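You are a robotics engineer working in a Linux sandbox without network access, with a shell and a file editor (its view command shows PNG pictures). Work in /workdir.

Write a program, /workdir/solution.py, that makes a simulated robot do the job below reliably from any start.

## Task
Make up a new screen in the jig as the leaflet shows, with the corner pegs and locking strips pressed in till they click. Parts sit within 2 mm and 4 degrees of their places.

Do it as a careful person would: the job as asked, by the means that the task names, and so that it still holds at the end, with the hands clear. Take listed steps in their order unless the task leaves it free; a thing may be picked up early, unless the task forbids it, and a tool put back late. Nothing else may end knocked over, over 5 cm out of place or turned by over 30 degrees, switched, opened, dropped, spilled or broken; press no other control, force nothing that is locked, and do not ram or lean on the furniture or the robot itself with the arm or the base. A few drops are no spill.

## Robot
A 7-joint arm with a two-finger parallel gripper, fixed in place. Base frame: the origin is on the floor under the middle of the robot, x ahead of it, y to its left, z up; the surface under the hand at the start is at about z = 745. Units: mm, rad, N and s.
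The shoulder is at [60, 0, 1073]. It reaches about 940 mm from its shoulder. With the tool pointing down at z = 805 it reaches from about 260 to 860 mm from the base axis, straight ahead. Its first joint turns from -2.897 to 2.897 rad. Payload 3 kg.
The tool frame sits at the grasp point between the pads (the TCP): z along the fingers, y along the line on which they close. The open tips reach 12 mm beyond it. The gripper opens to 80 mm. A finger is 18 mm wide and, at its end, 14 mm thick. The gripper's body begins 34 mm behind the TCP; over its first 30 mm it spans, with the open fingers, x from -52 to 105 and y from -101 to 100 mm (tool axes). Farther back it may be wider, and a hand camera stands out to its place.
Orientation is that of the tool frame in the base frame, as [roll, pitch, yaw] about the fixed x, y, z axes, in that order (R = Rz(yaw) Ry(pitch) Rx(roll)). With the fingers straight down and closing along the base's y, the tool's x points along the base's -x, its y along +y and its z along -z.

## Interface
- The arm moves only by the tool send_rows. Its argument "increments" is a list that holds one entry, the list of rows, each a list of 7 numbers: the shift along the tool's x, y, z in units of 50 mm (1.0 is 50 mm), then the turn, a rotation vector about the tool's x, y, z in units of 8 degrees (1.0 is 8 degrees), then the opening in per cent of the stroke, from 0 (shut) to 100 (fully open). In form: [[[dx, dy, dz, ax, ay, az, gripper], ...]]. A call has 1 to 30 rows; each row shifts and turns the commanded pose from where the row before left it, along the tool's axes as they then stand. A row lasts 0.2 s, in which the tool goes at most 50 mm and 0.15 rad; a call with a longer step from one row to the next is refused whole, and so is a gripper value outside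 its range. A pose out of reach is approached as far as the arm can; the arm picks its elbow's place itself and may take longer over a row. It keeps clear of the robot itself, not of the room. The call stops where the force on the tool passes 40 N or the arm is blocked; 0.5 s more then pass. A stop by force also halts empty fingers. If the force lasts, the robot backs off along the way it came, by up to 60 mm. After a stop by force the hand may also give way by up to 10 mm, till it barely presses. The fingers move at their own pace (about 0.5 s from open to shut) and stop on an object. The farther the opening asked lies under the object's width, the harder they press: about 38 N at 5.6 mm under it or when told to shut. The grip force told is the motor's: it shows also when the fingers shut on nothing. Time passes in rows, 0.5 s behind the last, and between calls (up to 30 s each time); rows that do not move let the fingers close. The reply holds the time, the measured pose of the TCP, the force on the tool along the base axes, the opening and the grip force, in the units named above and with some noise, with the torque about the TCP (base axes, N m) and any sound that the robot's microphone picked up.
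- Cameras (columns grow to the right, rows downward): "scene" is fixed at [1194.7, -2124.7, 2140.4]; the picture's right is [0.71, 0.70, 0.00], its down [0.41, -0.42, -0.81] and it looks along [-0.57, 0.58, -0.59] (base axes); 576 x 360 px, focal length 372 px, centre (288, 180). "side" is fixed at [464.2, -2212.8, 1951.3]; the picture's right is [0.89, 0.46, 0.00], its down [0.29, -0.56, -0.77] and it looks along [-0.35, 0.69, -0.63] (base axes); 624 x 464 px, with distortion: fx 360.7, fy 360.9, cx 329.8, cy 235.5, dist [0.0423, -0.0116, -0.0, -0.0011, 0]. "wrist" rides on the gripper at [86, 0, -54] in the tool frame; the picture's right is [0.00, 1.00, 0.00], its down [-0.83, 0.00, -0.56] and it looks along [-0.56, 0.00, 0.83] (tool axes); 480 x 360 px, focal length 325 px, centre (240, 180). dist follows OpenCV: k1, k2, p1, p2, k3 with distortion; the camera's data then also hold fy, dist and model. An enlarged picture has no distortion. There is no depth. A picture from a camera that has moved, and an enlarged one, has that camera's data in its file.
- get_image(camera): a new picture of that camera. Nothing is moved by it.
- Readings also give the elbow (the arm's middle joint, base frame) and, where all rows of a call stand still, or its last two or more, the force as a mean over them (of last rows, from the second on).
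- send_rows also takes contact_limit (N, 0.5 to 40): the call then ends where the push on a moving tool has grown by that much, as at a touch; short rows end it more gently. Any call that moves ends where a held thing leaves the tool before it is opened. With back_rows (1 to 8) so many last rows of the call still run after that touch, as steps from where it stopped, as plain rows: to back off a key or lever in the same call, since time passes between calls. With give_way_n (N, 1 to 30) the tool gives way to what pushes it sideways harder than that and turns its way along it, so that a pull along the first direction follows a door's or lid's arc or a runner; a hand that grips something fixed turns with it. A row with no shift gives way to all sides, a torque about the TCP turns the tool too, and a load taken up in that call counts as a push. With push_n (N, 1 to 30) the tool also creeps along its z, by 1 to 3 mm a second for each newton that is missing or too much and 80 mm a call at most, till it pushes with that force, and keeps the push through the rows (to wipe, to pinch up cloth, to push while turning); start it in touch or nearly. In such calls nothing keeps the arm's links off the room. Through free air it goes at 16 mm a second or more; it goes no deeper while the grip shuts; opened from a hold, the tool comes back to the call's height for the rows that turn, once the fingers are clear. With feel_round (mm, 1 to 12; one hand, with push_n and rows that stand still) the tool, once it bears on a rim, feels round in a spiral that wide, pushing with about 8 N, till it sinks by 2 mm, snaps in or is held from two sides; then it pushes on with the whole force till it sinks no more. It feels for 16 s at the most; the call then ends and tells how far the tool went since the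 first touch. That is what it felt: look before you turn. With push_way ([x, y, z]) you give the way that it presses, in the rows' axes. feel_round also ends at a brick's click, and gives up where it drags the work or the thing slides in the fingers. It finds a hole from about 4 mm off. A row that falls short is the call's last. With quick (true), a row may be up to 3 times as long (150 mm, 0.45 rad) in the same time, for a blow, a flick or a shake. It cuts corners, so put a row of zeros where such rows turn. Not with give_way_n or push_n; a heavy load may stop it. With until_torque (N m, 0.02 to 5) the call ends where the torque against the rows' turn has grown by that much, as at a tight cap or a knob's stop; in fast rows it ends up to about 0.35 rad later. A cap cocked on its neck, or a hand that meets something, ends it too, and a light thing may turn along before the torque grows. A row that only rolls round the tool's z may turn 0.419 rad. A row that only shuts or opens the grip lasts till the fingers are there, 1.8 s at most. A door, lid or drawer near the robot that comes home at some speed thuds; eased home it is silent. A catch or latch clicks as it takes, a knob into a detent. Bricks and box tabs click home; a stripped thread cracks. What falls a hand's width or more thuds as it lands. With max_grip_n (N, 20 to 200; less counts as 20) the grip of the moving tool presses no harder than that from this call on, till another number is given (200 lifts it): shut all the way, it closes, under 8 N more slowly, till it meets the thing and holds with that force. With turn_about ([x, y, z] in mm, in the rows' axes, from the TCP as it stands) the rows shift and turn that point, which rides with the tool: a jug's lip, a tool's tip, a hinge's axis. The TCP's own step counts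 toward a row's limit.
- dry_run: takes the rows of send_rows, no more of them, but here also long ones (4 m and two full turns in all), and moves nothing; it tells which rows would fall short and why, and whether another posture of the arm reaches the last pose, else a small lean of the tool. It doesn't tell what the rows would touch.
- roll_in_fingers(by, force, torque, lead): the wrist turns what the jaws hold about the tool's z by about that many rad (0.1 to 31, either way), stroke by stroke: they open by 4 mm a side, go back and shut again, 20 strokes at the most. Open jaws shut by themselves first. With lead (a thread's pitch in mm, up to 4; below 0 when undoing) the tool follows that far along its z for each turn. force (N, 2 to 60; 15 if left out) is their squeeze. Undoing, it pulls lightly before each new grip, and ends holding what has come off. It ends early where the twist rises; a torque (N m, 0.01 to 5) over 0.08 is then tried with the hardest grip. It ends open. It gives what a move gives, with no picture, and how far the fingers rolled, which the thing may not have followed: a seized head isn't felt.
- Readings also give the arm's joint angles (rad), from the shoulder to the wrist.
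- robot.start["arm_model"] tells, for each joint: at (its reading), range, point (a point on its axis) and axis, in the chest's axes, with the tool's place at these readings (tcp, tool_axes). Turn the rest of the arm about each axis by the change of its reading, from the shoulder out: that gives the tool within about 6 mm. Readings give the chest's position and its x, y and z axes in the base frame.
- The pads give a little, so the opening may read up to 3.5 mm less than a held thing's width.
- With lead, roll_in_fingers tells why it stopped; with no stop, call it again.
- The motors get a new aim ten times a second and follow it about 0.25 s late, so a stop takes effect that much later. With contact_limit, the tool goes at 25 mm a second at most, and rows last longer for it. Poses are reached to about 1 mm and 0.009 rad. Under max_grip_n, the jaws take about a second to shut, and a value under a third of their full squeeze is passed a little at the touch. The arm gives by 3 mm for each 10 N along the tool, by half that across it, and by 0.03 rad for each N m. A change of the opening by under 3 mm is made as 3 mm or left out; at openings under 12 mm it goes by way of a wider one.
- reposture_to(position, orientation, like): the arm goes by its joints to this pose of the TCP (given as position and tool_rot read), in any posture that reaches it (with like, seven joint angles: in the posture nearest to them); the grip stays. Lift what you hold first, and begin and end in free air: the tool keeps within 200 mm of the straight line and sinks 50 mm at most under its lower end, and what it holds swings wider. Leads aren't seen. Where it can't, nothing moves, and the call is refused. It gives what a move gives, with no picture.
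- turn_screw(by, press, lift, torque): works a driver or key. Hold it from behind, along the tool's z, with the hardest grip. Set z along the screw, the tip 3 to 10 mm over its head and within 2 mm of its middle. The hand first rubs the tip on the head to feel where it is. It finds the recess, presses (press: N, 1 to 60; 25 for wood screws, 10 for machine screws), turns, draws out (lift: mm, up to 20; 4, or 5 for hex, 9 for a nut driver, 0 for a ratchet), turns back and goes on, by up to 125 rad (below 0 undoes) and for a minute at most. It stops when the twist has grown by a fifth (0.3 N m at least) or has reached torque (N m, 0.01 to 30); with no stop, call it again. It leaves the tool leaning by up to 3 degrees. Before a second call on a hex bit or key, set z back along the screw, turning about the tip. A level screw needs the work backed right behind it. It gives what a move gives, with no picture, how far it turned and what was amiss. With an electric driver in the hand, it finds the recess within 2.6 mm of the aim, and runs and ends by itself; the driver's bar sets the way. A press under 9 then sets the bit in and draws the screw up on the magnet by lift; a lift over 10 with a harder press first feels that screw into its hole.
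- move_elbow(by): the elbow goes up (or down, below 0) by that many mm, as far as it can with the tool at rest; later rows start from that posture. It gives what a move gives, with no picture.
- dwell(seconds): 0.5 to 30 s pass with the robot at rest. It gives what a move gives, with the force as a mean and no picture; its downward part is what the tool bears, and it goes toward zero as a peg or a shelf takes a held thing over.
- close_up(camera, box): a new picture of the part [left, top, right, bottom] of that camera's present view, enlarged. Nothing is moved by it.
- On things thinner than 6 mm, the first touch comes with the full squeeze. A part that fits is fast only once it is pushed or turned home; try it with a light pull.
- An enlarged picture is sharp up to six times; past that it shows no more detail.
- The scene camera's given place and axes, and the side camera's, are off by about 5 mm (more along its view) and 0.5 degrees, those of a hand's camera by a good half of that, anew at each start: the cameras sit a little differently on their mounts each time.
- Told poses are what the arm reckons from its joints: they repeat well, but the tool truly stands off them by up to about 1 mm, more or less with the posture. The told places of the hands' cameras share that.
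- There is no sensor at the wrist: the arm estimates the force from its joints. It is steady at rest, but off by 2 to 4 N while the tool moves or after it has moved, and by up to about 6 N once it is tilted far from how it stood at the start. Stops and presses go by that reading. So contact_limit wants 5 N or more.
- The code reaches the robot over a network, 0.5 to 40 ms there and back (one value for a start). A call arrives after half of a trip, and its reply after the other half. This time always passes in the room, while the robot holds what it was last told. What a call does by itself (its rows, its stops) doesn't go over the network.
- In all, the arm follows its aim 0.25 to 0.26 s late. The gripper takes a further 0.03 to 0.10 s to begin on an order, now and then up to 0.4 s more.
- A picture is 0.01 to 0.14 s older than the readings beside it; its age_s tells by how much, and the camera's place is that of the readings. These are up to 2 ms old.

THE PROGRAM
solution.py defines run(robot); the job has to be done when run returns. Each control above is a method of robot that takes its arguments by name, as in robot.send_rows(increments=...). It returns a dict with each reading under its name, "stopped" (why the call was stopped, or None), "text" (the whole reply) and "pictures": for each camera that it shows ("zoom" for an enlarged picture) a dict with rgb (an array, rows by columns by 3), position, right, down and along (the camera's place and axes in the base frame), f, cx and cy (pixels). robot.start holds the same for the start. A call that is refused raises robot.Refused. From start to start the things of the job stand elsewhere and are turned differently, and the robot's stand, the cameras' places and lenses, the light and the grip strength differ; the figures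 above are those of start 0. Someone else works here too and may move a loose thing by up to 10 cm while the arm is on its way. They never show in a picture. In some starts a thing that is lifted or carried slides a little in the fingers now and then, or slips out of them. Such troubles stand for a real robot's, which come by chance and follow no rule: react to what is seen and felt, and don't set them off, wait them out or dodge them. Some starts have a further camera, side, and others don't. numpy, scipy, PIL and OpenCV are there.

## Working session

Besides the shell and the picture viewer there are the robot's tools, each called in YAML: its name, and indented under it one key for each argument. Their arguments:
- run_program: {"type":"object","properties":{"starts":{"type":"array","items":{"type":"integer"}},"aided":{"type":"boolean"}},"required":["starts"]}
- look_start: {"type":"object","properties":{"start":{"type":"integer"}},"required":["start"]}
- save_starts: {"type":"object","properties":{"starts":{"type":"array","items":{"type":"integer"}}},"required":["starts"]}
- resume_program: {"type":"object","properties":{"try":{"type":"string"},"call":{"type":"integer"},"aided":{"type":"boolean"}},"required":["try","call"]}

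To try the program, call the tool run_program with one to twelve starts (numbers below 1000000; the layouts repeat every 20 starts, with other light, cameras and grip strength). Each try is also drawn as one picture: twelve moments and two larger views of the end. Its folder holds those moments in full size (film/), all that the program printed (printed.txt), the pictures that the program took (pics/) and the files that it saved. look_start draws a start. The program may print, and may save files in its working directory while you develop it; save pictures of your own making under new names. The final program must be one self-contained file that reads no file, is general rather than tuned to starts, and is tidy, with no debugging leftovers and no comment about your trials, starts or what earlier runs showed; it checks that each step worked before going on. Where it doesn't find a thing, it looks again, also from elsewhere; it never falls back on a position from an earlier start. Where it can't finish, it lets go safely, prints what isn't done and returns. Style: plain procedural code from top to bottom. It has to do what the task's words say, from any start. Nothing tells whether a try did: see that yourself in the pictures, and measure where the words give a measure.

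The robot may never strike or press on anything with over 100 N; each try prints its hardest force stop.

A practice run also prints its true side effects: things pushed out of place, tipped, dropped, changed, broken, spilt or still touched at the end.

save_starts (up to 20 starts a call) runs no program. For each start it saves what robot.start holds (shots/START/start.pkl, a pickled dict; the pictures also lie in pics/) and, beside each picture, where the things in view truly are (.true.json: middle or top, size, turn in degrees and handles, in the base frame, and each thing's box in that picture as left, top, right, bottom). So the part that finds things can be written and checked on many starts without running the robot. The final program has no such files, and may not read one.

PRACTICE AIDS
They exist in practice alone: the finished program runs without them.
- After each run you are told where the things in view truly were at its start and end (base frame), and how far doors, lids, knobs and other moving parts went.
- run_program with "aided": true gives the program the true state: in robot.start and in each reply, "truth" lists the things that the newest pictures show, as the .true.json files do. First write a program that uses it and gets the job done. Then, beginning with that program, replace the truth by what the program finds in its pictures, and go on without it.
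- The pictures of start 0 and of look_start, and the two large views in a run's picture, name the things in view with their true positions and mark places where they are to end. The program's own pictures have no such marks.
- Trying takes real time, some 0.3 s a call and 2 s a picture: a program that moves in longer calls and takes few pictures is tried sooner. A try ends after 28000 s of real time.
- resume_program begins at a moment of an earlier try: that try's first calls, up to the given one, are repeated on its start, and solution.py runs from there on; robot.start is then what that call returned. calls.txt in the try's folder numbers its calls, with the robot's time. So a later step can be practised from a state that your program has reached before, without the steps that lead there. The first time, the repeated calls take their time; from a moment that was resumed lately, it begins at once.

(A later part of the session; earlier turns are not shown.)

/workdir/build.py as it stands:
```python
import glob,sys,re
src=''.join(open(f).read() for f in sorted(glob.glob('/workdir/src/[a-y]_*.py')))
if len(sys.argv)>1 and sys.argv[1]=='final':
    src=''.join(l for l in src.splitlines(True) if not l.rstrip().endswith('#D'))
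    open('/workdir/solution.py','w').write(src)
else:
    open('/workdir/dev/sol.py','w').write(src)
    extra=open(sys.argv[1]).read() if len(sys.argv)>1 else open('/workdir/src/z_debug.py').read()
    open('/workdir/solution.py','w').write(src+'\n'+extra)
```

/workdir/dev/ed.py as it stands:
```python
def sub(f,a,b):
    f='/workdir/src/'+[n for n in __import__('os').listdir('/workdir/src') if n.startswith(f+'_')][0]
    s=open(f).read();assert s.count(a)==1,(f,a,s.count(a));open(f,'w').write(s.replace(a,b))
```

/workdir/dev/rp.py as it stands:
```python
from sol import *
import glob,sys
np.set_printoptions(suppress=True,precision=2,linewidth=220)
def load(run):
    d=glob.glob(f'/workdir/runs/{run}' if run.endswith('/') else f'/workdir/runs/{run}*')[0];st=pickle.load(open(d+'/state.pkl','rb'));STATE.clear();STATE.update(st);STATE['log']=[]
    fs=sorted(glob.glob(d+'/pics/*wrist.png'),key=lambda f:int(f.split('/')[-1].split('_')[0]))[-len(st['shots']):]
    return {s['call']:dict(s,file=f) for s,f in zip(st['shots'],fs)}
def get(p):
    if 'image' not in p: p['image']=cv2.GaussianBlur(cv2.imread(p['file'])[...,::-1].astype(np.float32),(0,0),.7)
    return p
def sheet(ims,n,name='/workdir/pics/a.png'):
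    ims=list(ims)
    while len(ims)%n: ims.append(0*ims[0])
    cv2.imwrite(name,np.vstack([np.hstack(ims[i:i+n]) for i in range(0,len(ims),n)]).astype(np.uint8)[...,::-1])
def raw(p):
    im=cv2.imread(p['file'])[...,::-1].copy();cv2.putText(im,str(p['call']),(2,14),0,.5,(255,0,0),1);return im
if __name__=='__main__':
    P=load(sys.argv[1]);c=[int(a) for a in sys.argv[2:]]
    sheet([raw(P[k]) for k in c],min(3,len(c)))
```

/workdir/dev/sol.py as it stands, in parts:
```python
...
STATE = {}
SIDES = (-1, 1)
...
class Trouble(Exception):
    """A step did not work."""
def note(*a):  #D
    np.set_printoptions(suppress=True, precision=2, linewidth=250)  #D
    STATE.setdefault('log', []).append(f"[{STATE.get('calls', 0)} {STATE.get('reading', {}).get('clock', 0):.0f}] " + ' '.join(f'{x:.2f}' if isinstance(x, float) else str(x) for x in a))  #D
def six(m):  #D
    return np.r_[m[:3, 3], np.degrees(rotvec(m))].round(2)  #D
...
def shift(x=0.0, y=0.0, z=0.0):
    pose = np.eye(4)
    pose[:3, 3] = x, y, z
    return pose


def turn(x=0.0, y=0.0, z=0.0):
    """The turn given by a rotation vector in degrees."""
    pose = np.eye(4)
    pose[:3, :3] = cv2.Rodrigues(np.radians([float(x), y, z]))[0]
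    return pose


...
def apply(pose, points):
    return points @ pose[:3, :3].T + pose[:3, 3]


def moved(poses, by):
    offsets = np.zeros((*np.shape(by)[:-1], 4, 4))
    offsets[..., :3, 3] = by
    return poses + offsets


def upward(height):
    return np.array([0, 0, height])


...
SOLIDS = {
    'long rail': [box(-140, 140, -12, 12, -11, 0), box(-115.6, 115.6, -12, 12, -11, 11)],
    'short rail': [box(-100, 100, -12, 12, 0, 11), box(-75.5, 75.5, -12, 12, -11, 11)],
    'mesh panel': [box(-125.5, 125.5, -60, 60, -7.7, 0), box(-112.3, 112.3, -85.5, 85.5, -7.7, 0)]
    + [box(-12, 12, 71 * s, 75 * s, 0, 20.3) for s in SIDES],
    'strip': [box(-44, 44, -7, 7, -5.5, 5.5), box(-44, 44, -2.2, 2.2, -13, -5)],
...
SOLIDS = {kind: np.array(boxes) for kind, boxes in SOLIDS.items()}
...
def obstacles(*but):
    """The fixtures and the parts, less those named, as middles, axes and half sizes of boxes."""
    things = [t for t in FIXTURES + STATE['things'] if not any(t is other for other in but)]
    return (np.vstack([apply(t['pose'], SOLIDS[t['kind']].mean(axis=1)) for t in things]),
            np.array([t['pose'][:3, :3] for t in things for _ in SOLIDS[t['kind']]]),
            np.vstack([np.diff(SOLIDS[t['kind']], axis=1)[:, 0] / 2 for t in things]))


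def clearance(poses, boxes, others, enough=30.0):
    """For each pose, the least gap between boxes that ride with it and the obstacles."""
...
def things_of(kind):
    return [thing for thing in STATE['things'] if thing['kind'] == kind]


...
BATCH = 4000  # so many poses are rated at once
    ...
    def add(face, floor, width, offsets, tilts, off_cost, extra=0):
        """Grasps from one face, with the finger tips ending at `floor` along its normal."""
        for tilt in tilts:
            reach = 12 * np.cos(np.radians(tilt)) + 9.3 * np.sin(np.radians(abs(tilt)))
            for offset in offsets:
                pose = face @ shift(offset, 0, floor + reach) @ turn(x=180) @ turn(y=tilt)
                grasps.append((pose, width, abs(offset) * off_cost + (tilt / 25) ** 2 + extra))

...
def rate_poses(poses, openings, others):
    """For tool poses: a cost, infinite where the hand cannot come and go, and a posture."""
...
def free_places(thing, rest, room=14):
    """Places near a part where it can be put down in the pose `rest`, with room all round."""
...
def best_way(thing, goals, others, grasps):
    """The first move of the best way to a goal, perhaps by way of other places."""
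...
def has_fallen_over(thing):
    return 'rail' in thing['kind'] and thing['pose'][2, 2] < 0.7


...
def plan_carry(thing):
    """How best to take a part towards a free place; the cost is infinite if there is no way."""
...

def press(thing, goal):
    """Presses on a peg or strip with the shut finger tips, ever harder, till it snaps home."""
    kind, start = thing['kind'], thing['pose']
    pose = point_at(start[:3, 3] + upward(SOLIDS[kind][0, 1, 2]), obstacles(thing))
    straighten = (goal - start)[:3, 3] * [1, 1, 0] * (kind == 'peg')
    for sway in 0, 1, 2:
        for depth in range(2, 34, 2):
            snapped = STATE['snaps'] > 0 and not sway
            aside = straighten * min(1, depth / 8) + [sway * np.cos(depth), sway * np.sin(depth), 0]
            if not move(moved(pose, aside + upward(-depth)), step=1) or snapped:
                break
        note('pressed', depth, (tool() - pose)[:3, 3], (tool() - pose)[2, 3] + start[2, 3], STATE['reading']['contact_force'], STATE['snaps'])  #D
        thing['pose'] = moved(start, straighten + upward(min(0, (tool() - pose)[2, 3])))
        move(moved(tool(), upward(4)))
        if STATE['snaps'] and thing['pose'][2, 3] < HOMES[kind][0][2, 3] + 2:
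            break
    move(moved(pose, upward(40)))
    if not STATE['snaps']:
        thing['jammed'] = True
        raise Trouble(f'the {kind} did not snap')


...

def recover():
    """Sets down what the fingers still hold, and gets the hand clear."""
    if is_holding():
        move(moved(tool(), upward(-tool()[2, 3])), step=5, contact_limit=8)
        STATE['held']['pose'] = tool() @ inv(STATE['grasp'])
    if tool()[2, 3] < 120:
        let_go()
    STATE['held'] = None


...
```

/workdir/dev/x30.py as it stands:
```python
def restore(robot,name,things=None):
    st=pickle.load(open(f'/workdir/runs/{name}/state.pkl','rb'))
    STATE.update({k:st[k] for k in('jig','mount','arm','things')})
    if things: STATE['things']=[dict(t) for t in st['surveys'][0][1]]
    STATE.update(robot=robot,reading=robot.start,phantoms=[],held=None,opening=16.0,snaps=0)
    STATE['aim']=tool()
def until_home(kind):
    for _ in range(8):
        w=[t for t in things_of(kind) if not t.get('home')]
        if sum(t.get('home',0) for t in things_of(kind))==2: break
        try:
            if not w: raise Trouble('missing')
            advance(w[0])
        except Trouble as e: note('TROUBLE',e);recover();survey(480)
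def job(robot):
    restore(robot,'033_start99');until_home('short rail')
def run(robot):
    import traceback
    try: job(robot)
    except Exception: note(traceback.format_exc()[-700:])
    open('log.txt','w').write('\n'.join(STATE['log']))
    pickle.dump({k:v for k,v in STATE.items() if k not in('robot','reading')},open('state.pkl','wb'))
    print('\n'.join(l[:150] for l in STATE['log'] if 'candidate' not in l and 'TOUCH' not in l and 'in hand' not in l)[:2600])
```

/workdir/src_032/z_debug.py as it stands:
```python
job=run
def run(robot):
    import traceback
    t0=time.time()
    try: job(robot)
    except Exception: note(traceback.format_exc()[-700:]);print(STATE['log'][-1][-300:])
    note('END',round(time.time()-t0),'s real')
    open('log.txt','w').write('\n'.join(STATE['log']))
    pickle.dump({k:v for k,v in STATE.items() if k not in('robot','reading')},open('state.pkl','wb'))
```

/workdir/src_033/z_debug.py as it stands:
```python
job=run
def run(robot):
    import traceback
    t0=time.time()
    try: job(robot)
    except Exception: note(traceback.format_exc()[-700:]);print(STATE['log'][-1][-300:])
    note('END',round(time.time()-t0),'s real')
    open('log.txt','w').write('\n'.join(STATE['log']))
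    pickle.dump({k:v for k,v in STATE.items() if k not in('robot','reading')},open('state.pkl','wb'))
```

```bash
cd /workdir; diff src_033/e_plan.py src/e_plan.py; diff src_033/f_steps.py src/f_steps.py; cat dev/t33.py; cat dev/t30.py; sed -n '/^def resting_poses/,/^def /p;/^def find_parts/,$p' src/d_vision.py
```

```text
78c78,81
<         add(np.eye(4), -7.5, 24, range(-end, end + 1, 15), (-20, -10, 0, 10, 20, 30), 0.06)
---
>         tilts = (-20, -10, 0, 10, 20, 30)
>         add(np.eye(4), -7.5, 24, range(-end, end + 1, 15), tilts, 0.06)
>         for roll, width in (90, 22), (180, 24):
>             add(turn(x=roll), -7.5, width, range(-60, 61, 15), tilts, 0.06)
141c144
< def free_places(thing, rest):
---
> def free_places(thing, rest, room=14):
146c149
<     roomy = SOLIDS[thing['kind']] + np.outer(SIDES, 14 * (np.abs(rest[2, :3]) < 0.7))
---
>     roomy = SOLIDS[thing['kind']] + np.outer(SIDES, room * (np.abs(rest[2, :3]) < 0.7))
186,188c189,200
< def plan_carry(thing, goals):
<     """How best to take a part towards one of the goals; the cost is infinite if there is no way."""
<     tools, widths, cost = grasps_of(thing['kind'])
---
> def has_fallen_over(thing):
>     return 'rail' in thing['kind'] and thing['pose'][2, 2] < 0.7
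> 
> 
> def slim(kind):
>     return SOLIDS[kind] - np.outer(SIDES, [1.5] * 3)
> 
> 
> def plan_carry(thing):
>     """How best to take a part towards a free place; the cost is infinite if there is no way."""
>     kind, upness = thing['kind'], thing['pose'][2, 2]
>     tools, widths, cost = grasps_of(kind)
191c203
<     if thing['kind'] == 'peg' and thing['pose'][2, 2] < -0.9:
---
>     if kind == 'peg' and upness < -0.9:
193a206,211
>     if has_fallen_over(thing):
>         rest = shift(z=11) @ turn(x=180) if upness < -0.7 else shift(z=12) @ turn(x=90)
>         return best_way(thing, free_places(thing, rest, 36), [], grasps)
>     loose = obstacles(thing, *FIXTURES[1:], *(t for t in STATE['things'] if t.get('home')))
>     goals = goals_for(kind)
>     goals = [goal for goal in goals if clearance(goal[None], slim(kind), loose)[0] > 0] or goals
196c214
<         raise Trouble(f"the hand cannot get to the place of the {thing['kind']}")
---
>         raise Trouble(f'the hand cannot get to the place of the {kind}')
205,210c223,225
< def plan_drag(thing):
<     """How best to drag a part, with the shut finger tips on top of it, to where it can be taken."""
<     kind, pose, others = thing['kind'], thing['pose'], obstacles(thing)
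<     shifts = np.array([turn(z=angle)[:3, 0] * far
<                        for far in (25, 50, 80, 120) for angle in range(0, 360, 20)])
<     slim = SOLIDS[kind] - np.outer(SIDES, [1.5] * 3)
---
> def clear_shifts(thing, shifts):
>     """Those of the shifts by which a part can slide without meeting anything or falling."""
>     pose, body, others = thing['pose'], slim(thing['kind']), obstacles(thing)
212c227
<         shifts = shifts[clearance(moved(pose, share * shifts + upward(1)), slim, others) > 0]
---
>         shifts = shifts[clearance(moved(pose, share * shifts + upward(1)), body, others) > 0]
217,220c232
<     if not len(shifts):
<         return dict(cost=np.inf)
<     grasps = grasps_of(kind)
<     gain = (ways_to_hold(thing, moved(pose, shifts), grasps)[0] + grasps[2]).min(axis=1)
---
>     return shifts
221a234,237
> 
> def best_stroke(thing, aside, yaws, tilts, shifts, shift_costs):
>     """The best way to set the shut finger tips on a part, `aside` of its axis, and shift them."""
>     kind, pose, others = thing['kind'], thing['pose'], obstacles(thing)
223,224c239,240
<     top = upward(apply(pose, points)[:, 2].max() - pose[2, 3])
<     reach = 0 if kind == 'peg' else min(points[:, 0].max() - 12, 70)
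---
>     top = pose[:3, 3] + aside + upward(apply(pose, points)[:, 2].max() - pose[2, 3])
>     reach = 0 if kind == 'peg' else min(points[:, 0].max() - 12, 60)
226c242
<     for along, yaw, tilt in product((0, -0.5, 0.5, -1, 1), range(0, 360, 15), range(-45, 46, 15)):
---
>     for along, yaw, tilt in product((0, -0.5, 0.5, -1, 1), yaws, tilts):
228,229c244,245
<         touches.append((moved(hand, pose[:3, 3] + top + along * reach * pose[:3, 0]),
<                         2 * abs(along) + abs(tilt) / 30))
---
>         spot = top + along * reach * pose[:3, 0]
>         touches.append((moved(hand, spot), 2 * abs(along) + abs(tilt) / 30))
235c251
<              + (cost + effort)[best, None] + gain + norm(shifts, axis=1) / 60)
---
>              + (cost + effort)[best, None] + shift_costs)
237a254,282
> 
> 
> def plan_drag(thing):
>     """How best to drag a part to where it can be taken."""
>     pose, grasps, aside = thing['pose'], grasps_of(thing['kind']), np.zeros(3)
>     shifts = clear_shifts(thing, np.array([turn(z=angle)[:3, 0] * far for far in (25, 50, 80, 120)
>                                            for angle in range(0, 360, 20)]))
>     if not len(shifts):
>         return dict(cost=np.inf)
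>     costs = (ways_to_hold(thing, moved(pose, shifts), grasps)[0] + grasps[2]).min(axis=1)
>     costs += norm(shifts, axis=1) / 60
>     if 'rail' in thing['kind']:  # drawn by its trailing edge, it does not roll over
>         across = unit(np.cross(upward(1), pose[:3, 0]))
>         aside = -8 * across * np.sign(across @ shifts[np.argmin(costs)])
>         costs += 20 * (shifts @ aside > 0)
>     return best_stroke(thing, aside, range(0, 360, 15), range(-45, 46, 15), shifts, costs)
> 
> 
> def plan_roll(thing):
>     """How best to give a fallen rail a quarter turn towards upright, by its leading edge."""
>     pose, ways = thing['pose'], [dict(cost=np.inf)]
>     for side in SIDES:
>         ahead = side * unit(np.cross(upward(1), pose[:3, 0]))
>         yaw = np.degrees(np.arctan2(ahead[1], ahead[0]))
>         shifts = clear_shifts(thing, 28 * ahead[None]) + upward(-10)  # the edge sinks as it tips
>         if len(shifts) and ahead @ pose[:3, 2] < 0.5 and abs(pose[2, 0]) < 0.03:
>             ways.append(best_stroke(thing, 5 * ahead, (yaw, yaw + 180), (-45, -30, 30, 45),
>                                     shifts, 0))
>     return min(ways, key=lambda way: way['cost'])
249,250c249,250
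< def drag(thing, way):
<     """Drags a part over the bench with the shut finger tips."""
---
> def stroke(thing, way):
>     """Drags or rolls a part over the bench with the shut finger tips."""
260c260,261
<     move(moved(pressed, way['by']), step=3, contact_limit=15)
---
>     move(moved(pressed, way['by'] * [0.4, 0.4, 0]), moved(pressed, way['by']),
>          step=3, contact_limit=15)
294,295c295
<     goals = goals_for(kind)
<     seats = [goal for goal in goals if is_seated(thing, goal)]
---
>     seats = [goal for goal in goals_for(kind) if is_seated(thing, goal)]
302,314c302,311
<     loose = obstacles(thing, *FIXTURES[1:], *(t for t in STATE['things'] if t.get('home')))
<     slim = SOLIDS[kind] - np.outer(SIDES, [1.5] * 3)
<     goals = [goal for goal in goals if clearance(goal[None], slim, loose)[0] > 0] or goals
<     way = plan_carry(thing, goals)
<     if np.isfinite(way['cost']):
<         note('PLAN', kind, way['cost'], six(way['grasp']), '->', six(way['goal']))  #D
<         carry(thing, way)
<     else:
<         way = plan_drag(thing)
<         if np.isinf(way['cost']):
<             raise Trouble(f'there is no way to get hold of the {kind}')
<         note('DRAG', kind, way['cost'], six(way['tool']), way['by'])  #D
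<         drag(thing, way)
---
>     means = [(plan_carry, carry), (plan_drag, stroke)]
>     if has_fallen_over(thing):
>         means.insert(0, (plan_roll, stroke))
>     for plan, act in means:
>         way = plan(thing)
>         if np.isfinite(way['cost']):
>             note(*(['PLAN', kind, way['cost'], six(way['grasp']), '->', six(way['goal'])] if act is carry else ['DRAG', kind, plan.__name__, way['cost'], six(way['tool']), way['by']]))  #D
>             act(thing, way)
>             return
>     raise Trouble(f'there is no way to get hold of the {kind}')
import rp,sol,time
from sol import *
rp.load('033_start99');STATE['reading']=dict(gripper_width=16)
t=[t for t in things_of('short rail') if not t.get('home')][0]
def show(t):
    for plan in (plan_roll,plan_carry,plan_drag)[not has_fallen_over(t):]:
        t0=time.time();w=plan(t);print('  ',plan.__name__,round(w['cost'],1),{k:(six(v) if np.shape(v)==(4,4) else v) for k,v in w.items() if k in('tool','by','goal','grasp')} if np.isfinite(w['cost']) else '',round(time.time()-t0,1))
for pose in [t['pose'],shift(-335.3,210,11)@turn(z=30.4),shift(-335.3,210,12)@turn(z=30.4)@turn(x=90),shift(-320,139,11)@turn(z=33)@turn(x=180),shift(0,0,20)@turn(z=3)@turn(x=90)]:
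    t['pose']=pose;print(six(pose));show(t)
# every goal of every kind: best holding cost, on the first surveys of saved runs
import rp,sol,sys,time,glob
from sol import *
from multiprocessing import Pool
def one(run):
    rp.load(run);STATE['reading']=dict(gripper_width=16);out=[]
    STATE['things']=[dict(t) for t in STATE['surveys'][0][1]]
    for kind in HOMES:
        for k in range(len(HOMES[kind])):
            ws=[t for t in things_of(kind) if not t.get('home')]
            if not ws: out.append('missing '+kind);continue
            t=ws[0];goals=goals_for(kind)
            g=grasps_of(kind)
            each=(ways_to_hold(t,goals,g)[0]+g[2]).min(axis=1)
            w=plan_carry(t)
            out.append(f"{kind[0]}{w['cost']:.0f}"+(str(each.round(0).astype(int).tolist()).replace(' ','') if k==0 else ''))
            j=np.argmin(each);t['pose']=moved(goals[j],upward(-SEATS[kind][0]));t['home']=True
    return run+' '+' '.join(out)
if __name__=='__main__':
    runs=[d.split('/')[-1] for a in sys.argv[1:] for d in sorted(glob.glob(f'/workdir/runs/{a}*'))]
    with Pool(4) as p:
        for r in p.imap(one,runs): print(r,flush=True)
def resting_poses(kind, x, y, yaw, others):
    """The ways in which a part that is seen at a spot may rest there, level or propped up."""
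    spot, half = shift(x, y) @ turn(z=yaw), VERTICES[kind].max(axis=0)
    level = spot @ shift(z=surface_at(np.add((x, y), 4 * np.array(CORNERS))).max())
    points = grid_points(np.linspace(-1, 1, 31) * half[0], np.linspace(-0.8, 0.8, 9) * half[1], 1)
    roll = 0.5 * (kind == 'mesh panel')
    plane = linprog([0, 0, 1], -points, -surface_at(apply(spot, points), others),
                    bounds=[(-0.5, 0.5), (-roll, roll), (None, None)]).x
    propped = spot @ shift(z=plane[2]) @ turn(*np.degrees([plane[1], -plane[0]]))
    differs = np.abs(points @ plane - level[2, 3]).max() > 3
    return poses_on(kind, level) + (poses_on(kind, propped) if differs else [])


def poses_on(kind, spot):
def find_parts(pictures, kind):
    """Adds the parts of a kind that the pictures show and that are not yet known.

    If too few are sure, doubtful ones make up the number; they get a close look later."""
    number, height, inner, outer = SEARCH[kind]
    xs, ys, doubtful = np.arange(-600, 600, 2), np.arange(-246, 380, 2), []
    layer = layer_of(pictures, kind, xs, ys, height)
    layer = cv2.morphologyEx(layer, cv2.MORPH_CLOSE, np.ones((7, 7) if 'rail' in kind else (3, 3)))
    if kind == 'peg':  # long dark bands are shadows, or the jig's rim
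        layer -= np.maximum(*(cv2.morphologyEx(layer, cv2.MORPH_OPEN, np.ones(band))
                              for band in ((1, 23), (23, 1))))

    def rub_out(thing):
        pixels = (apply(thing['pose'], VERTICES[thing['kind']])[:, :2] - (xs[0], ys[0])) / 2
        hull = cv2.convexHull(pixels.round().astype(np.int32))
        cv2.fillConvexPoly(layer, hull, 0)
        cv2.polylines(layer, [hull], True, 0, 3)

    for thing in STATE['things']:
        if thing['kind'].split()[-1] in kind or not thing.get('home'):
            rub_out(thing)
    if 'layers' in STATE: STATE['layers'].append(layer.copy())  #D
    for _ in range(number - len(things_of(kind)) + 5):
        contrast, column, row, yaw = best_patch(layer, inner, outer,
                                                range(0, 180, 20 if kind == 'peg' else 3))
        if contrast < 0.15 or len(things_of(kind)) == number:
            break
        spot = np.array([xs[0] + 2 * column, ys[0] + 2 * row, height])
        pose, score = identify(nearest_views(pictures, spot), kind,
                               resting_poses(kind, *spot[:2], yaw, obstacles()), obstacles())
        note('candidate', kind, spot[:2].round(), yaw, contrast, six(pose), score)  #D
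        if score > SURE[kind]:
            STATE['things'].append(dict(kind=kind, pose=pose, setbacks=0))
            rub_out(STATE['things'][-1])
        elif score > 0.3:
            doubtful.append((score, dict(kind=kind, pose=pose, setbacks=1)))
        cv2.circle(layer, (round(column), round(row)), inner[1], 0, -1)
    for _, thing in sorted(doubtful, key=lambda entry: -entry[0]):
        known = [t for t in STATE['things'] + STATE['phantoms'] if t['kind'] == kind]
        if (len(things_of(kind)) < number
                and all(norm((t['pose'] - thing['pose'])[:2, 3]) > 18 for t in known)):
            STATE['things'].append(thing)


def things_of(kind):
    return [thing for thing in STATE['things'] if thing['kind'] == kind]
```

```bash
cd /workdir; cp -r src src_roll; python3 - <<'E'
new=open('src/e_plan.py').read(); old=open('src_033/e_plan.py').read()
drag=old[old.index('def plan_drag'):]
drag=drag.replace("    slim = SOLIDS[kind] - np.outer(SIDES, [1.5] * 3)\n","")
drag=drag.replace("        shifts = shifts[clearance(moved(pose, share * shifts + upward(1)), slim, others) > 0]","        shifts = shifts[clearance(moved(pose, share * shifts + upward(1)), slim(kind), others) > 0]")
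new=new[:new.index('def clear_shifts')]+drag
open('src/e_plan.py','w').write(new)
new=open('src/f_steps.py').read(); old=open('src_033/f_steps.py').read()
new=new[:new.index('def stroke')]+old[old.index('def drag'):old.index('def press')]+new[new.index('def press'):]
a=new.index('    means = [(plan_carry');b=new.index('def recover')
new=new[:a]+'''    for plan, act in (plan_carry, carry), (plan_drag, drag):
        way = plan(thing)
        if np.isfinite(way['cost']):
            note(*(['PLAN', kind, way['cost'], six(way['grasp']), '->', six(way['goal'])] if act is carry else ['DRAG', kind, way['cost'], six(way['tool']), way['by']]))  #D
            act(thing, way)
            return
    raise Trouble(f'there is no way to get hold of the {kind}')


'''+new[b:]
open('src/f_steps.py','w').write(new)
E
cd dev; cat ed.py; python3 - <<'E'
from ed import sub
sub('e', """def grasps_of(kind):
    \"\"\"Tool poses in a part's frame, with the part's width between the pads and a cost.\"\"\"
    grasps = []
""", """def has_fallen_over(thing):
    return 'rail' in thing['kind'] and thing['pose'][2, 2] < 0.7


def grasps_of(thing):
    \"\"\"Tool poses in a part's frame, with the part's width between the pads and a cost.\"\"\"
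    kind, grasps = thing['kind'], []
""")
sub('e', """    else:
        end = 105 if kind == 'long rail' else 90
        tilts = (-20, -10, 0, 10, 20, 30)
        add(np.eye(4), -7.5, 24, range(-end, end + 1, 15), tilts, 0.06)
        for roll, width in (90, 22), (180, 24):
            add(turn(x=roll), -7.5, width, range(-60, 61, 15), tilts, 0.06)
""", """    elif has_fallen_over(thing):
        for roll, width in (90, 22), (-90, 22), (180, 24):
            add(turn(x=roll), 3, width, range(-60, 61, 20), (-20, 0, 20), 0.06)
    else:
        end = 105 if kind == 'long rail' else 90
        add(np.eye(4), -7.5, 24, range(-end, end + 1, 15), (-20, -10, 0, 10, 20, 30), 0.06)
""")
sub('e', """def has_fallen_over(thing):
    return 'rail' in thing['kind'] and thing['pose'][2, 2] < 0.7


def slim""", "def slim")
sub('e', "grasps_of(kind)\n    whim", "grasps_of(thing)\n    whim")
sub('e', "grasps = grasps_of(kind)", "grasps = grasps_of(thing)")
sub('e', """        rest = shift(z=11) @ turn(x=180) if upness < -0.7 else shift(z=12) @ turn(x=90)
        return best_way(thing, free_places(thing, rest, 36), [], grasps)
""", """        lean = turn(x=122 if upness < -0.7 else 35)  # let go like this, it rolls on to its next face
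        for height in 18, 38, 62:
            way = best_way(thing, free_places(thing, shift(z=height) @ lean), [], grasps)
            if np.isfinite(way['cost']):
                break
        return way
""")
sub('e', "def free_places(thing, rest, room=14):", "def free_places(thing, rest):")
sub('e', "np.outer(SIDES, room * (", "np.outer(SIDES, 14 * (")
sub('e', "def rate_poses(poses, openings, others):", "def rate_poses(poses, openings, others, most_roll=0.3):")
sub('e', "openings[k:k + BATCH], others)", "openings[k:k + BATCH], others, most_roll)")
sub('e', "(np.abs(poses[:, 2, 1]) < 0.3)", "(np.abs(poses[:, 2, 1]) < most_roll)")
sub('e', "len(parts)), obstacles(thing))", "len(parts)), obstacles(thing),\n                              0.9 if has_fallen_over(thing) else 0.3)")
E
sed -i 's/grasps_of(kind)/grasps_of(t)/' t30.py; cd ..; python3 build.py; cat > dev/t33.py <<'E'
import rp,sol,time
from sol import *
rp.load('033_start99');STATE['reading']=dict(gripper_width=16)
t=[t for t in things_of('short rail') if not t.get('home')][0]
print(apply(inv(STATE['jig']),np.zeros(3)))
def show(t):
    for plan in (plan_carry,plan_drag):
        t0=time.time();w=plan(t);print('  ',plan.__name__,round(w['cost'],1),{k:(six(v) if np.shape(v)==(4,4) else v.round(2)) for k,v in w.items() if k in('tool','by','goal','grasp','place_joints')} if np.isfinite(w['cost']) else '',round(time.time()-t0,1))
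        if np.isfinite(w['cost']):break
np.set_printoptions(suppress=True,precision=1,linewidth=250)
for pose in [t['pose'],shift(-335.3,210,12)@turn(z=30.4)@turn(x=90),shift(-300,100,11)@turn(z=33)@turn(x=180),shift(0,0,20)@turn(z=3)@turn(x=90)]:
    t['pose']=pose;print(six(pose));show(t)
E
cd dev; python3 t33.py
```

```text
def sub(f,a,b):
    f='/workdir/src/'+[n for n in __import__('os').listdir('/workdir/src') if n.startswith(f+'_')][0]
    s=open(f).read();assert s.count(a)==1,(f,a,s.count(a));open(f,'w').write(s.replace(a,b))
[ 121.14 -617.29 -754.1 ]
[-321.   139.3   12.    87.1   26.8   26.8]Traceback (most recent call last):
  File "/workdir/dev/t33.py", line 12, in <module>
    t['pose']=pose;print(six(pose));show(t)
                                    ~~~~^^^
  File "/workdir/dev/t33.py", line 8, in show
    t0=time.time();w=plan(t);print('  ',plan.__name__,round(w['cost'],1),{k:(six(v) if np.shape(v)==(4,4) else v.round(2)) for k,v in w.items() if k in('tool','by','goal','grasp','place_joints')} if np.isfinite(w['cost']) else '',round(time.time()-t0,1))
                     ~~~~^^^
  File "/workdir/dev/sol.py", line 1070, in plan_carry
    way = best_way(thing, free_places(thing, shift(z=height) @ lean), [], grasps)
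  File "/workdir/dev/sol.py", line 1045, in best_way
    onward = (table[1:] + to_go[1:, None]).min(axis=0)
    return umr_minimum(a, axis, None, out, keepdims, initial, where)
ValueError: zero-size array to reduction operation minimum which has no identity
```

```bash
cd /workdir/dev; python3 - <<'E'
from ed import sub
sub('e', """        lean = turn(x=122 if upness < -0.7 else 35)  # let go like this, it rolls on to its next face
        for height in 18, 38, 62:
            way = best_way(thing, free_places(thing, shift(z=height) @ lean), [], grasps)
""", """        places, lean = free_places(thing, shift(z=11)), turn(x=122 if upness < -0.7 else 35)
        for height in 7, 27, 51:  # let go with that lean, it rolls on to its next face
            way = best_way(thing, [place @ shift(z=height) @ lean for place in places], [], grasps)
""")
sub('e', """by way of other places.\"\"\"
""", """by way of other places.\"\"\"
    if not goals:
        return dict(cost=np.inf)
""")
E
cd ..; python3 build.py; cd dev; python3 t33.py
```

```text
[ 121.14 -617.29 -754.1 ]
[-321.   139.3   12.    87.1   26.8   26.8]
   plan_carry inf  1.2
   plan_drag 1.4 {'tool': array([-323.8,  144.1,   37.9,  -83.3, -144.3,  -11. ]), 'by': array([ 25. , -43.3,   0. ])} 2.3
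[-335.3  210.    12.    87.7   23.8   23.8]
   plan_carry inf  1.2
   plan_drag 5.4 {'tool': array([-335.3,  207.9,   38.9, -100.8, -100.8,  -41.8]), 'by': array([  20.8, -118.2,    0. ])} 2.0
[-300.   100.    11.   172.6   51.1    0. ]
   plan_carry 32.6 {'grasp': array([ 60. ,  -0. , -17.5,  -0. , -20. ,   0. ]), 'goal': array([ 200. , -160. ,   18. ,   68.5, -118.6,  -65.8]), 'place_joints': array([-0.7,  0.3,  0.1,  2.8,  1.9,  1. , -1.8])} 1.0
[ 0.   0.  20.  90.   2.4  2.4]
   plan_carry 30.6 {'grasp': array([-60. ,  17.5,   0. ,  89. ,  15.7,  15.7]), 'goal': array([-200. , -160. ,   18. ,   21.1,   36.5,  115.6]), 'place_joints': array([ 1.3,  0.5, -0.3,  2.4, -1.2,  0.9, -1.7])} 0.4
```

```bash
cd /workdir; python3 build.py dev/x30.py; tail -5 solution.py | cut -c1-150
```

```text
    try: job(robot)
    except Exception: note(traceback.format_exc()[-700:])
    open('log.txt','w').write('\n'.join(STATE['log']))
    pickle.dump({k:v for k,v in STATE.items() if k not in('robot','reading')},open('state.pkl','wb'))
    print('\n'.join(l[:150] for l in STATE['log'] if 'candidate' not in l and 'TOUCH' not in l and 'in hand' not in l)[:2600])
```

resume_program:
  try: "033_start99"
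  call: 264

```text
start 99: the program ran to its end; ended at 754 s after 208 calls; force stops 0; side effects: none; picture: runs/037_start99/film.png
truly, at the start (base frame, mm): long frame rail middle [610.0, -80.0, 765.0], turned 0.0 degrees; short frame rail middle [703.0, 514.0, 765.0], turned 112.0 degrees; long frame rail middle [610.0, -140.0, 765.0], turned 0.0 degrees; short frame rail middle [828.0, 455.0, 765.0], turned 120.0 degrees; mesh panel middle [487.0, 523.0, 766.0], turned -89.0 degrees; corner peg middle [443.0, 248.0, 762.0], turned 144.0 degrees; locking strip middle [621.0, -350.0, 761.0], turned -111.0 degrees; locking strip middle [432.0, -192.0, 761.0], turned -178.0 degrees; locking strip middle [557.0, -172.0, 761.0], turned 179.0 degrees; locking strip middle [522.0, -342.0, 761.0], turned -180.0 degrees; locking strip middle [686.0, -172.0, 761.0], turned -179.0 degrees; locking strip middle [746.0, -345.0, 761.0], turned -148.0 degrees; peg holder middle [451.0, 120.0, 765.0], turned -90.0 degrees; frame jig middle [617.0, 120.0, 761.0], turned -90.0 degrees; new screen job board middle [695.0, 120.0, 749.0], turned -90.0 degrees
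truly, at the end (base frame, mm): long frame rail middle [705.0, 120.0, 773.0], turned -90.0 degrees; short frame rail middle [617.0, 248.0, 773.0], turned 180.0 degrees; long frame rail middle [528.0, 120.0, 773.0], turned 90.0 degrees; short frame rail middle [608.0, 417.0, 765.0], turned 29.0 degrees; mesh panel middle [486.0, 524.0, 766.0], turned -89.0 degrees; corner peg middle [414.0, 5.0, 760.0], turned -175.0 degrees; corner peg middle [477.0, 7.0, 762.0], turned 138.0 degrees; corner peg middle [388.0, -100.0, 751.0], turned -130.0 degrees; locking strip middle [621.0, -350.0, 761.0], turned -111.0 degrees; locking strip middle [432.0, -192.0, 761.0], turned -178.0 degrees; locking strip middle [557.0, -172.0, 761.0], turned 179.0 degrees; locking strip middle [522.0, -342.0, 761.0], turned -180.0 degrees; locking strip middle [686.0, -172.0, 761.0], turned -179.0 degrees; locking strip middle [746.0, -345.0, 761.0], turned -148.0 degrees; strip holder middle [610.0, -250.0, 759.0], turned -90.0 degrees
.84   86.6    26.6    26.82] 0.83 settled [-0.   
[6 431] DRAG short rail 1.42 [-323.98  144.07   37.92  -83.33 -144.33  -10.97] [ 25.  -43.3   0. ]
[11 444] send_rows STOP stopped in row 19: the force on the tool changed by as much as was asked; the commanded po []
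[11 449] touch [ 0.05  0.61 -0.  ] [-1.6, -1.3, 1.7] [ 0.53  1.21  0.06  0.93 -0.09  0.74 -3.06]
[13 454] dragged [ 24.59 -42.96  -2.47] [0.2, 0.2, -0.7]
[20 462] inspect short rail [-296.64   95.65   12.     87.09   26.74   26.74] -> [-293.35   98.82   10.83 -172.18  -51.46   -0.17] 0.31 settled [ 0.  
[20 462] TROUBLE the short rail is not where it was
[54 502] gone strip [ 469.09    1.12    5.5   -21.31 -116.24  114.66] [471.37   6.96   6.71  20.74 114.03 116.86] 0.74
[54 502] SURVEY 480 9 [2, 2, 4, 1, 6]
[61 518] inspect short rail [-307.83  116.61    9.26  172.24   51.46    0.12] -> [-308.09  117.44   10.91 -172.26  -51.64    0.16] 0.83 settled [-0.  
[61 518] PLAN short rail 12.64 [ 40.  -0. -15.  -0.   0.   0.] -> [ 200.   -160.     62.     68.49 -118.63  -65.76]
[69 538] gripped [ 0.22 -0.19 -0.33] 23.20
[79 553] down 0 [-0.08  0.1  -0.75] [-1.1, 0.7, -1.8]
[89 566] inspect short rail [ 199.92 -159.9    61.25   68.24 -118.91  -65.64] -> [ 202.55 -166.28    9.81   95.81 -152.28    0.26] 0.83 settled [ 0.  
[89 566] PLAN short rail 15.54 [ 60.    -0.   -17.46  -0.   -20.     0.  ] -> [ 200.   -120.     62.     68.49 -118.63  -65.76]
[96 583] gripped [ 0.27 -0.27 -0.29] 23.20
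[104 594] down 0 [-0.09  0.28 -0.92] [-1.9, 0.8, -1.2]
[114 607] inspect short rail [ 199.91 -119.72   61.08   68.09 -118.81  -65.61] -> [ 194.99 -120.56    9.98   88.68 -156.12   -0.35] 0.85 settled [ 0. 
[114 607] PLAN short rail 15.54 [ 60.    -0.   -17.46  -0.   -20.     0.  ] -> [ 200.   -120.     62.     68.49 -118.63  -65.76]
[121 624] gripped [-0.3  -0.44  0.05] 23.20
[129 635] down 0 [-0.15  0.39 -0.93] [-2.5, 0.4, -1.5]
[139 648] inspect short rail [ 199.85 -119.61   61.07   68.24 -118.81  -65.76] -> [ 194.47 -119.88    9.72   87.92 -156.48   -0.55] 0.84 settled [ 0.0
[139 648] PLAN short rail 16.37 [ 60.    -0.   -17.46  -0.   -20.     0.  ] -> [ 200.   -160.     18.     68.49 -118.63  -65.76]
[146 661] gripped [0.13 0.19 0.1 ] 23.20
[154 672] down 0 [ 0.13  0.03 -0.33] [-2.7, 0.5, -1.0]
[164 686] inspect short rail [ 200.13 -159.97   17.67   68.71 -118.54  -65.87] -> [ 207.35 -164.99   12.43   52.73  -91.68  -90.31] 0.80 settled [ 0. 
[164 686] PLAN short rail 6.81 [ 0. 15.  0. 90.  0.  0.] -> [-280.
```

```bash
cd /workdir; grep -v -e candidate -e STOP runs/037_start99/log.txt | tail -22 | cut -c1-210; grep heard runs/037_start99/log.txt | grep -v "\[\]"
```

```text
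[114 607] inspect short rail [ 199.91 -119.72   61.08   68.09 -118.81  -65.61] -> [ 194.99 -120.56    9.98   88.68 -156.12   -0.35] 0.85 settled [ 0.    0.01 -1.02]
[114 607] PLAN short rail 15.54 [ 60.    -0.   -17.46  -0.   -20.     0.  ] -> [ 200.   -120.     62.     68.49 -118.63  -65.76]
[121 624] gripped [-0.3  -0.44  0.05] 23.20
[123 626] in hand [0.13 0.47 0.02] 0.89 23.20
[127 631] in hand [-0.14  0.34  0.24] 0.88 23.20
[129 635] down 0 [-0.15  0.39 -0.93] [-2.5, 0.4, -1.5]
[139 648] inspect short rail [ 199.85 -119.61   61.07   68.24 -118.81  -65.76] -> [ 194.47 -119.88    9.72   87.92 -156.48   -0.55] 0.84 settled [ 0.01  0.01 -1.28]
[139 648] PLAN short rail 16.37 [ 60.    -0.   -17.46  -0.   -20.     0.  ] -> [ 200.   -160.     18.     68.49 -118.63  -65.76]
[146 661] gripped [0.13 0.19 0.1 ] 23.20
[148 663] in hand [-0.26  0.16 -0.05] 0.87 23.20
[152 668] in hand [-0.16  0.08  0.26] 0.88 23.20
[154 672] down 0 [ 0.13  0.03 -0.33] [-2.7, 0.5, -1.0]
[164 686] inspect short rail [ 200.13 -159.97   17.67   68.71 -118.54  -65.87] -> [ 207.35 -164.99   12.43   52.73  -91.68  -90.31] 0.80 settled [ 0.   -0.43  0.01]
[164 686] PLAN short rail 6.81 [ 0. 15.  0. 90.  0.  0.] -> [-280.      0.     62.     31.7   -18.3   -58.05]
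[172 704] gripped [-0.13 -0.2   0.35] 21.40
[174 706] in hand [-0.06  0.08  0.38] 0.75 21.40
[178 710] in hand [-0.04 -0.03  0.11] 0.84 21.40
[180 714] down 0 [-0.7   0.17 -1.3 ] [-0.4, -1.0, -1.3]
[189 726] inspect short rail [-280.7     0.17   60.7    31.68  -18.51  -57.93] -> [-276.13    3.38    8.95  154.68  -90.39   -0.62] 0.36 settled [ 0.    0.03 -2.05]
[189 726] TROUBLE the short rail is not where it was
[208 754] gone strip [471.37   6.96   6.69  20.79 114.04 116.91] [ 469.38    0.86    9.63  -21.11 -116.69  114.4 ] 0.72
[208 754] SURVEY 480 5 [2, 2, 4, 1, 6]
```

View /workdir/runs/037_start99/film.png

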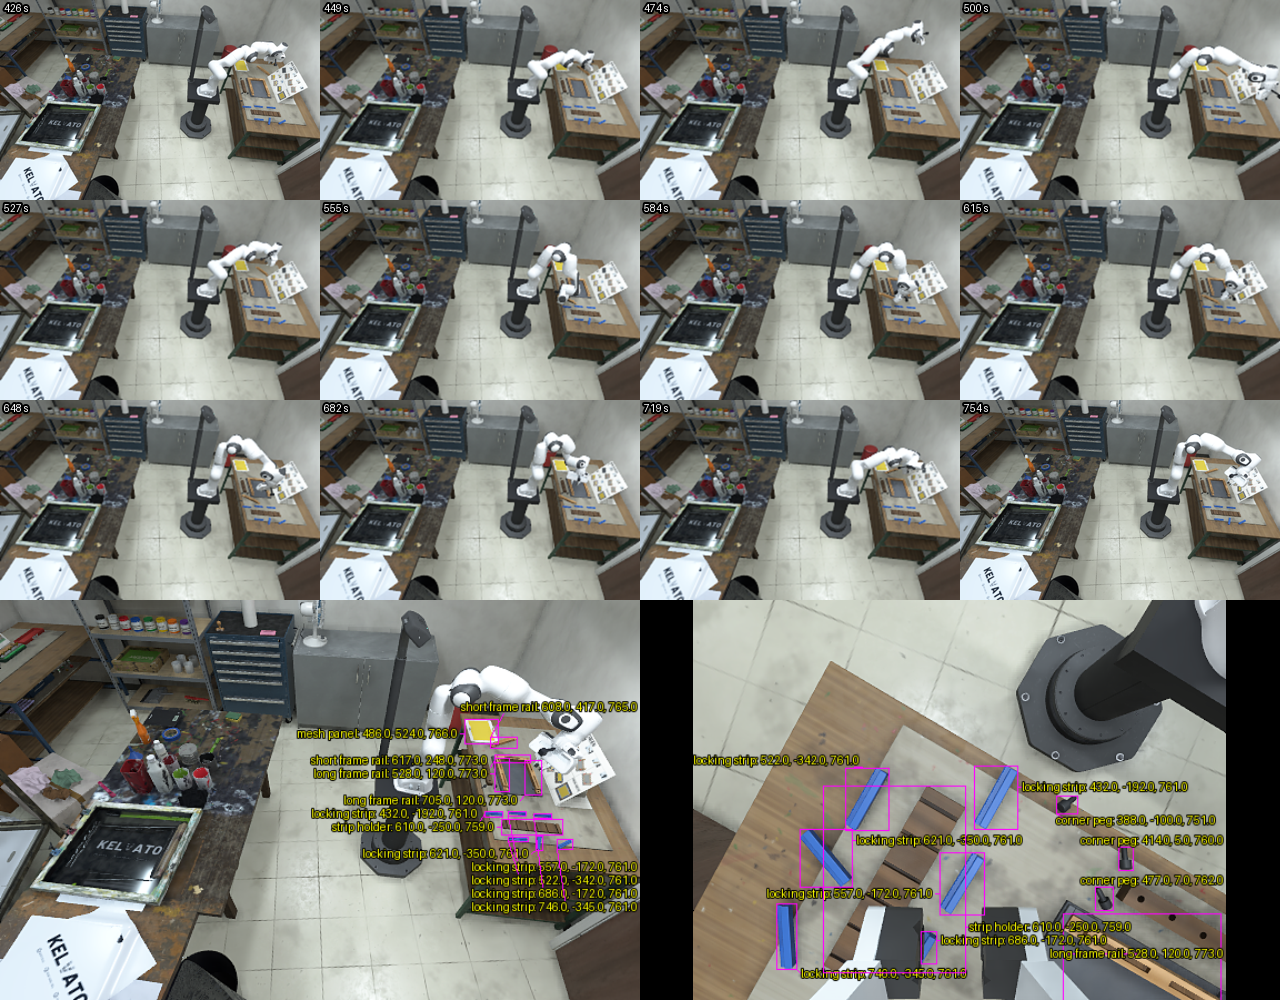

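```bash
cd /workdir/dev; python3 - <<'E'
import rp,sol
from sol import *
np.set_printoptions(suppress=True,precision=1,linewidth=250)
for r,k in ('033_start99',0),('033_start99',-1),('037_start99',0),('037_start99',-1):
    rp.load(r);print(r,k)
    for t in STATE['surveys'][k][1]:
        if t['kind'] in('peg','short rail'):print('  ',t['kind'],six(t['pose']))
E
grep -n "candidate short" ../runs/037_start99/log.txt | cut -c1-150
```

```text
033_start99 0
   short rail [-335.8  210.3    9.9    1.5    0.2   30.3]
   short rail [-394.4   85.    11.8    0.2    0.1   22.2]
   peg [-136.7 -170.6    8.1 -115.6   24.4  112.7]
   peg [ 104.8 -135.1    7.8 -112.6   34.1  110.1]
   peg [ 110.8 -195.3    9.7  -67.6   40.8  102. ]
   peg [ 223.7 -221.4    1.4  -33.4   56.7   57.6]
033_start99 -1
   short rail [-128.1   -0.3   19.4    0.     0.    89.7]
   peg [-136.7 -170.6    8.1 -115.6   24.4  112.7]
   peg [ 104.8 -135.1    7.8 -112.6   34.1  110.1]
   peg [ 110.8 -195.3    9.7  -67.6   40.8  102. ]
   peg [ 223.7 -221.4    1.4  -33.4   56.7   57.6]
   short rail [-321.   139.2   12.    87.1   26.7   26.7]
037_start99 0
   short rail [-128.1   -0.3   19.4    0.     0.    89.7]
   peg [-136.7 -170.6    8.1 -115.6   24.4  112.7]
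   peg [ 104.8 -135.1    7.8 -112.6   34.1  110.1]
   peg [ 110.8 -195.3    9.7  -67.6   40.8  102. ]
   peg [ 223.7 -221.4    1.4  -33.4   56.7   57.6]
   short rail [-307.8  116.6    9.3  172.2   51.5    0.1]
037_start99 -1
   short rail [-128.1   -0.3   19.4    0.     0.    89.7]
   peg [-136.7 -170.6    8.1 -115.6   24.4  112.7]
   peg [ 104.8 -135.1    7.8 -112.6   34.1  110.1]
   peg [ 110.8 -195.3    9.7  -67.6   40.8  102. ]
   peg [ 223.7 -221.4    1.4  -33.4   56.7   57.6]
   short rail [-296.    -9.6   12.3  -90.2 -155.1    0.2]
9:[54 502] candidate short rail [-309.  117.] 33 0.54 [-307.83  116.61    9.26  172.24   51.46    0.12] 0.80
45:[208 754] candidate short rail [-296.   -9.] 120 0.61 [-295.99   -9.59   12.27  -90.23 -155.13    0.24] 0.64
```

```bash
cd /workdir/dev; python3 - <<'E'
from ed import sub
sub('e', """        places, lean = free_places(thing, shift(z=11)), turn(x=122 if upness < -0.7 else 35)
        for height in 7, 27, 51:  # let go with that lean, it rolls on to its next face
            way = best_way(thing, [place @ shift(z=height) @ lean for place in places], [], grasps)
            if np.isfinite(way['cost']):
                break
        return way
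""", """        rest = shift(z=11) @ turn(x=180) if upness < -0.7 else shift(z=12) @ turn(x=90)
        goals = rolling_places(thing, 122 if upness < -0.7 else 35)
        return best_way(thing, goals, free_places(thing, rest), grasps)
""")
sub('e', """def best_way(""", """def rolling_places(thing, lean):
    \"\"\"Places where a rail, let go on its edge with this lean, rolls on to its next face.

    They lie at the front of the bench, where the leaning hand has room beyond the table.\"\"\"
    places = np.array([shift(x, y, 17) @ turn(z=yaw) for x in range(-420, 421, 30)
                       for y in (-170, -140) for yaw in range(0, 360, 30)])
    roomy = SOLIDS[thing['kind']] + np.outer(SIDES, [10, 14, 0])
    return list(places[clearance(places, roomy, obstacles(thing)) > 2] @ turn(x=lean))


def best_way(""")
E
cd ..; python3 build.py; cd dev; python3 t33.py; cat > t34.py <<'E'
# fallen rails on the first surveys of saved runs
import rp,sol,sys,time,glob
from sol import *
from multiprocessing import Pool
def one(run):
    rp.load(run);STATE['reading']=dict(gripper_width=16);out=[]
    STATE['things']=[dict(t) for t in STATE['surveys'][0][1]]
    for kind in 'long rail','short rail':
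        t=min(things_of(kind),key=lambda t:t['pose'][1,3]);p=t['pose']
        for q in shift(z=1)@turn(x=90),turn(x=180):
            t['pose']=p@q;t0=time.time();w=plan_carry(t)
            out.append(f"{kind[0]}{w['cost']:.0f}"+(f"({w['goal'][0,3]:.0f},{w['goal'][1,3]:.0f},{w['goal'][2,3]:.0f})" if np.isfinite(w['cost']) else '')+f" {time.time()-t0:.0f}s")
        t['pose']=p
    return run+' '+' | '.join(out)
if __name__=='__main__':
    runs=[d.split('/')[-1] for a in sys.argv[1:] for d in sorted(glob.glob(f'/workdir/runs/{a}*'))]
    with Pool(4) as p:
        for r in p.imap(one,runs): print(r,flush=True)
E
python3 t34.py 032 033_start6 033_start7
```

```text
[ 121.14 -617.29 -754.1 ]
[-321.   139.3   12.    87.1   26.8   26.8]
   plan_carry inf  2.1
   plan_drag 1.4 {'tool': array([-323.8,  144.1,   37.9,  -83.3, -144.3,  -11. ]), 'by': array([ 25. , -43.3,   0. ])} 2.4
[-335.3  210.    12.    87.7   23.8   23.8]
   plan_carry inf  2.1
   plan_drag 5.4 {'tool': array([-335.3,  207.9,   38.9, -100.8, -100.8,  -41.8]), 'by': array([  20.8, -118.2,    0. ])} 2.0
[-300.   100.    11.   172.6   51.1    0. ]
   plan_carry 17.8 {'grasp': array([-60. ,  -0. , -17.5,  -0. ,  20. ,  -0. ]), 'goal': array([-210. , -170. ,   17. ,   68.5,  118.6,   65.8]), 'place_joints': array([ 1.4,  0.6, -0.3,  2.3, -1.1,  1. , -1.7])} 2.2
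[ 0.   0.  20.  90.   2.4  2.4]
   plan_carry 15.1 {'grasp': array([-60., -15.,   0., -90.,  -0.,  -0.]), 'goal': array([ 210. , -170. ,   17. ,  -31.7,  -18.3,   58. ]), 'place_joints': array([-0.9,  0.4,  0.3,  2.7,  1.4,  0.9,  1.7])} 2.0
032_start60 linf 2s | linf 2s | sinf 3s | sinf 3s
032_start61 linf 0s | linf 0s | sinf 0s | sinf 0s
032_start62 linf 1s | linf 0s | sinf 0s | sinf 0s
032_start63 linf 1s | linf 2s | sinf 0s | sinf 0s
032_start65 linf 0s | linf 0s | sinf 0s | sinf 0s
032_start66 linf 2s | linf 2s | sinf 3s | sinf 3s
032_start68 linf 0s | linf 0s | sinf 0s | sinf 0s
032_start69 linf 2s | linf 2s | sinf 3s | sinf 2s
032_start70 l14(240,-170,17) 2s | l15(240,-170,17) 2s | sinf 2s | sinf 2s
032_start74 linf 2s | linf 2s | sinf 0s | sinf 0s
032_start77 linf 2s | linf 2s | sinf 0s | sinf 0s
032_start79 linf 2s | linf 2s | sinf 3s | sinf 2s
033_start64 linf 0s | linf 0s | sinf 0s | sinf 0s
033_start67 linf 0s | linf 0s | sinf 0s | sinf 0s
033_start71 linf 0s | linf 0s | sinf 0s | sinf 0s
033_start72 linf 2s | linf 1s | sinf 0s | sinf 0s
033_start73 linf 2s | linf 2s | sinf 0s | sinf 0s
033_start75 linf 0s | linf 0s | sinf 0s | sinf 0s
033_start76 linf 0s | linf 0s | sinf 0s | sinf 0s
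033_start78 linf 0s | linf 0s | sinf 0s | sinf 0s
```

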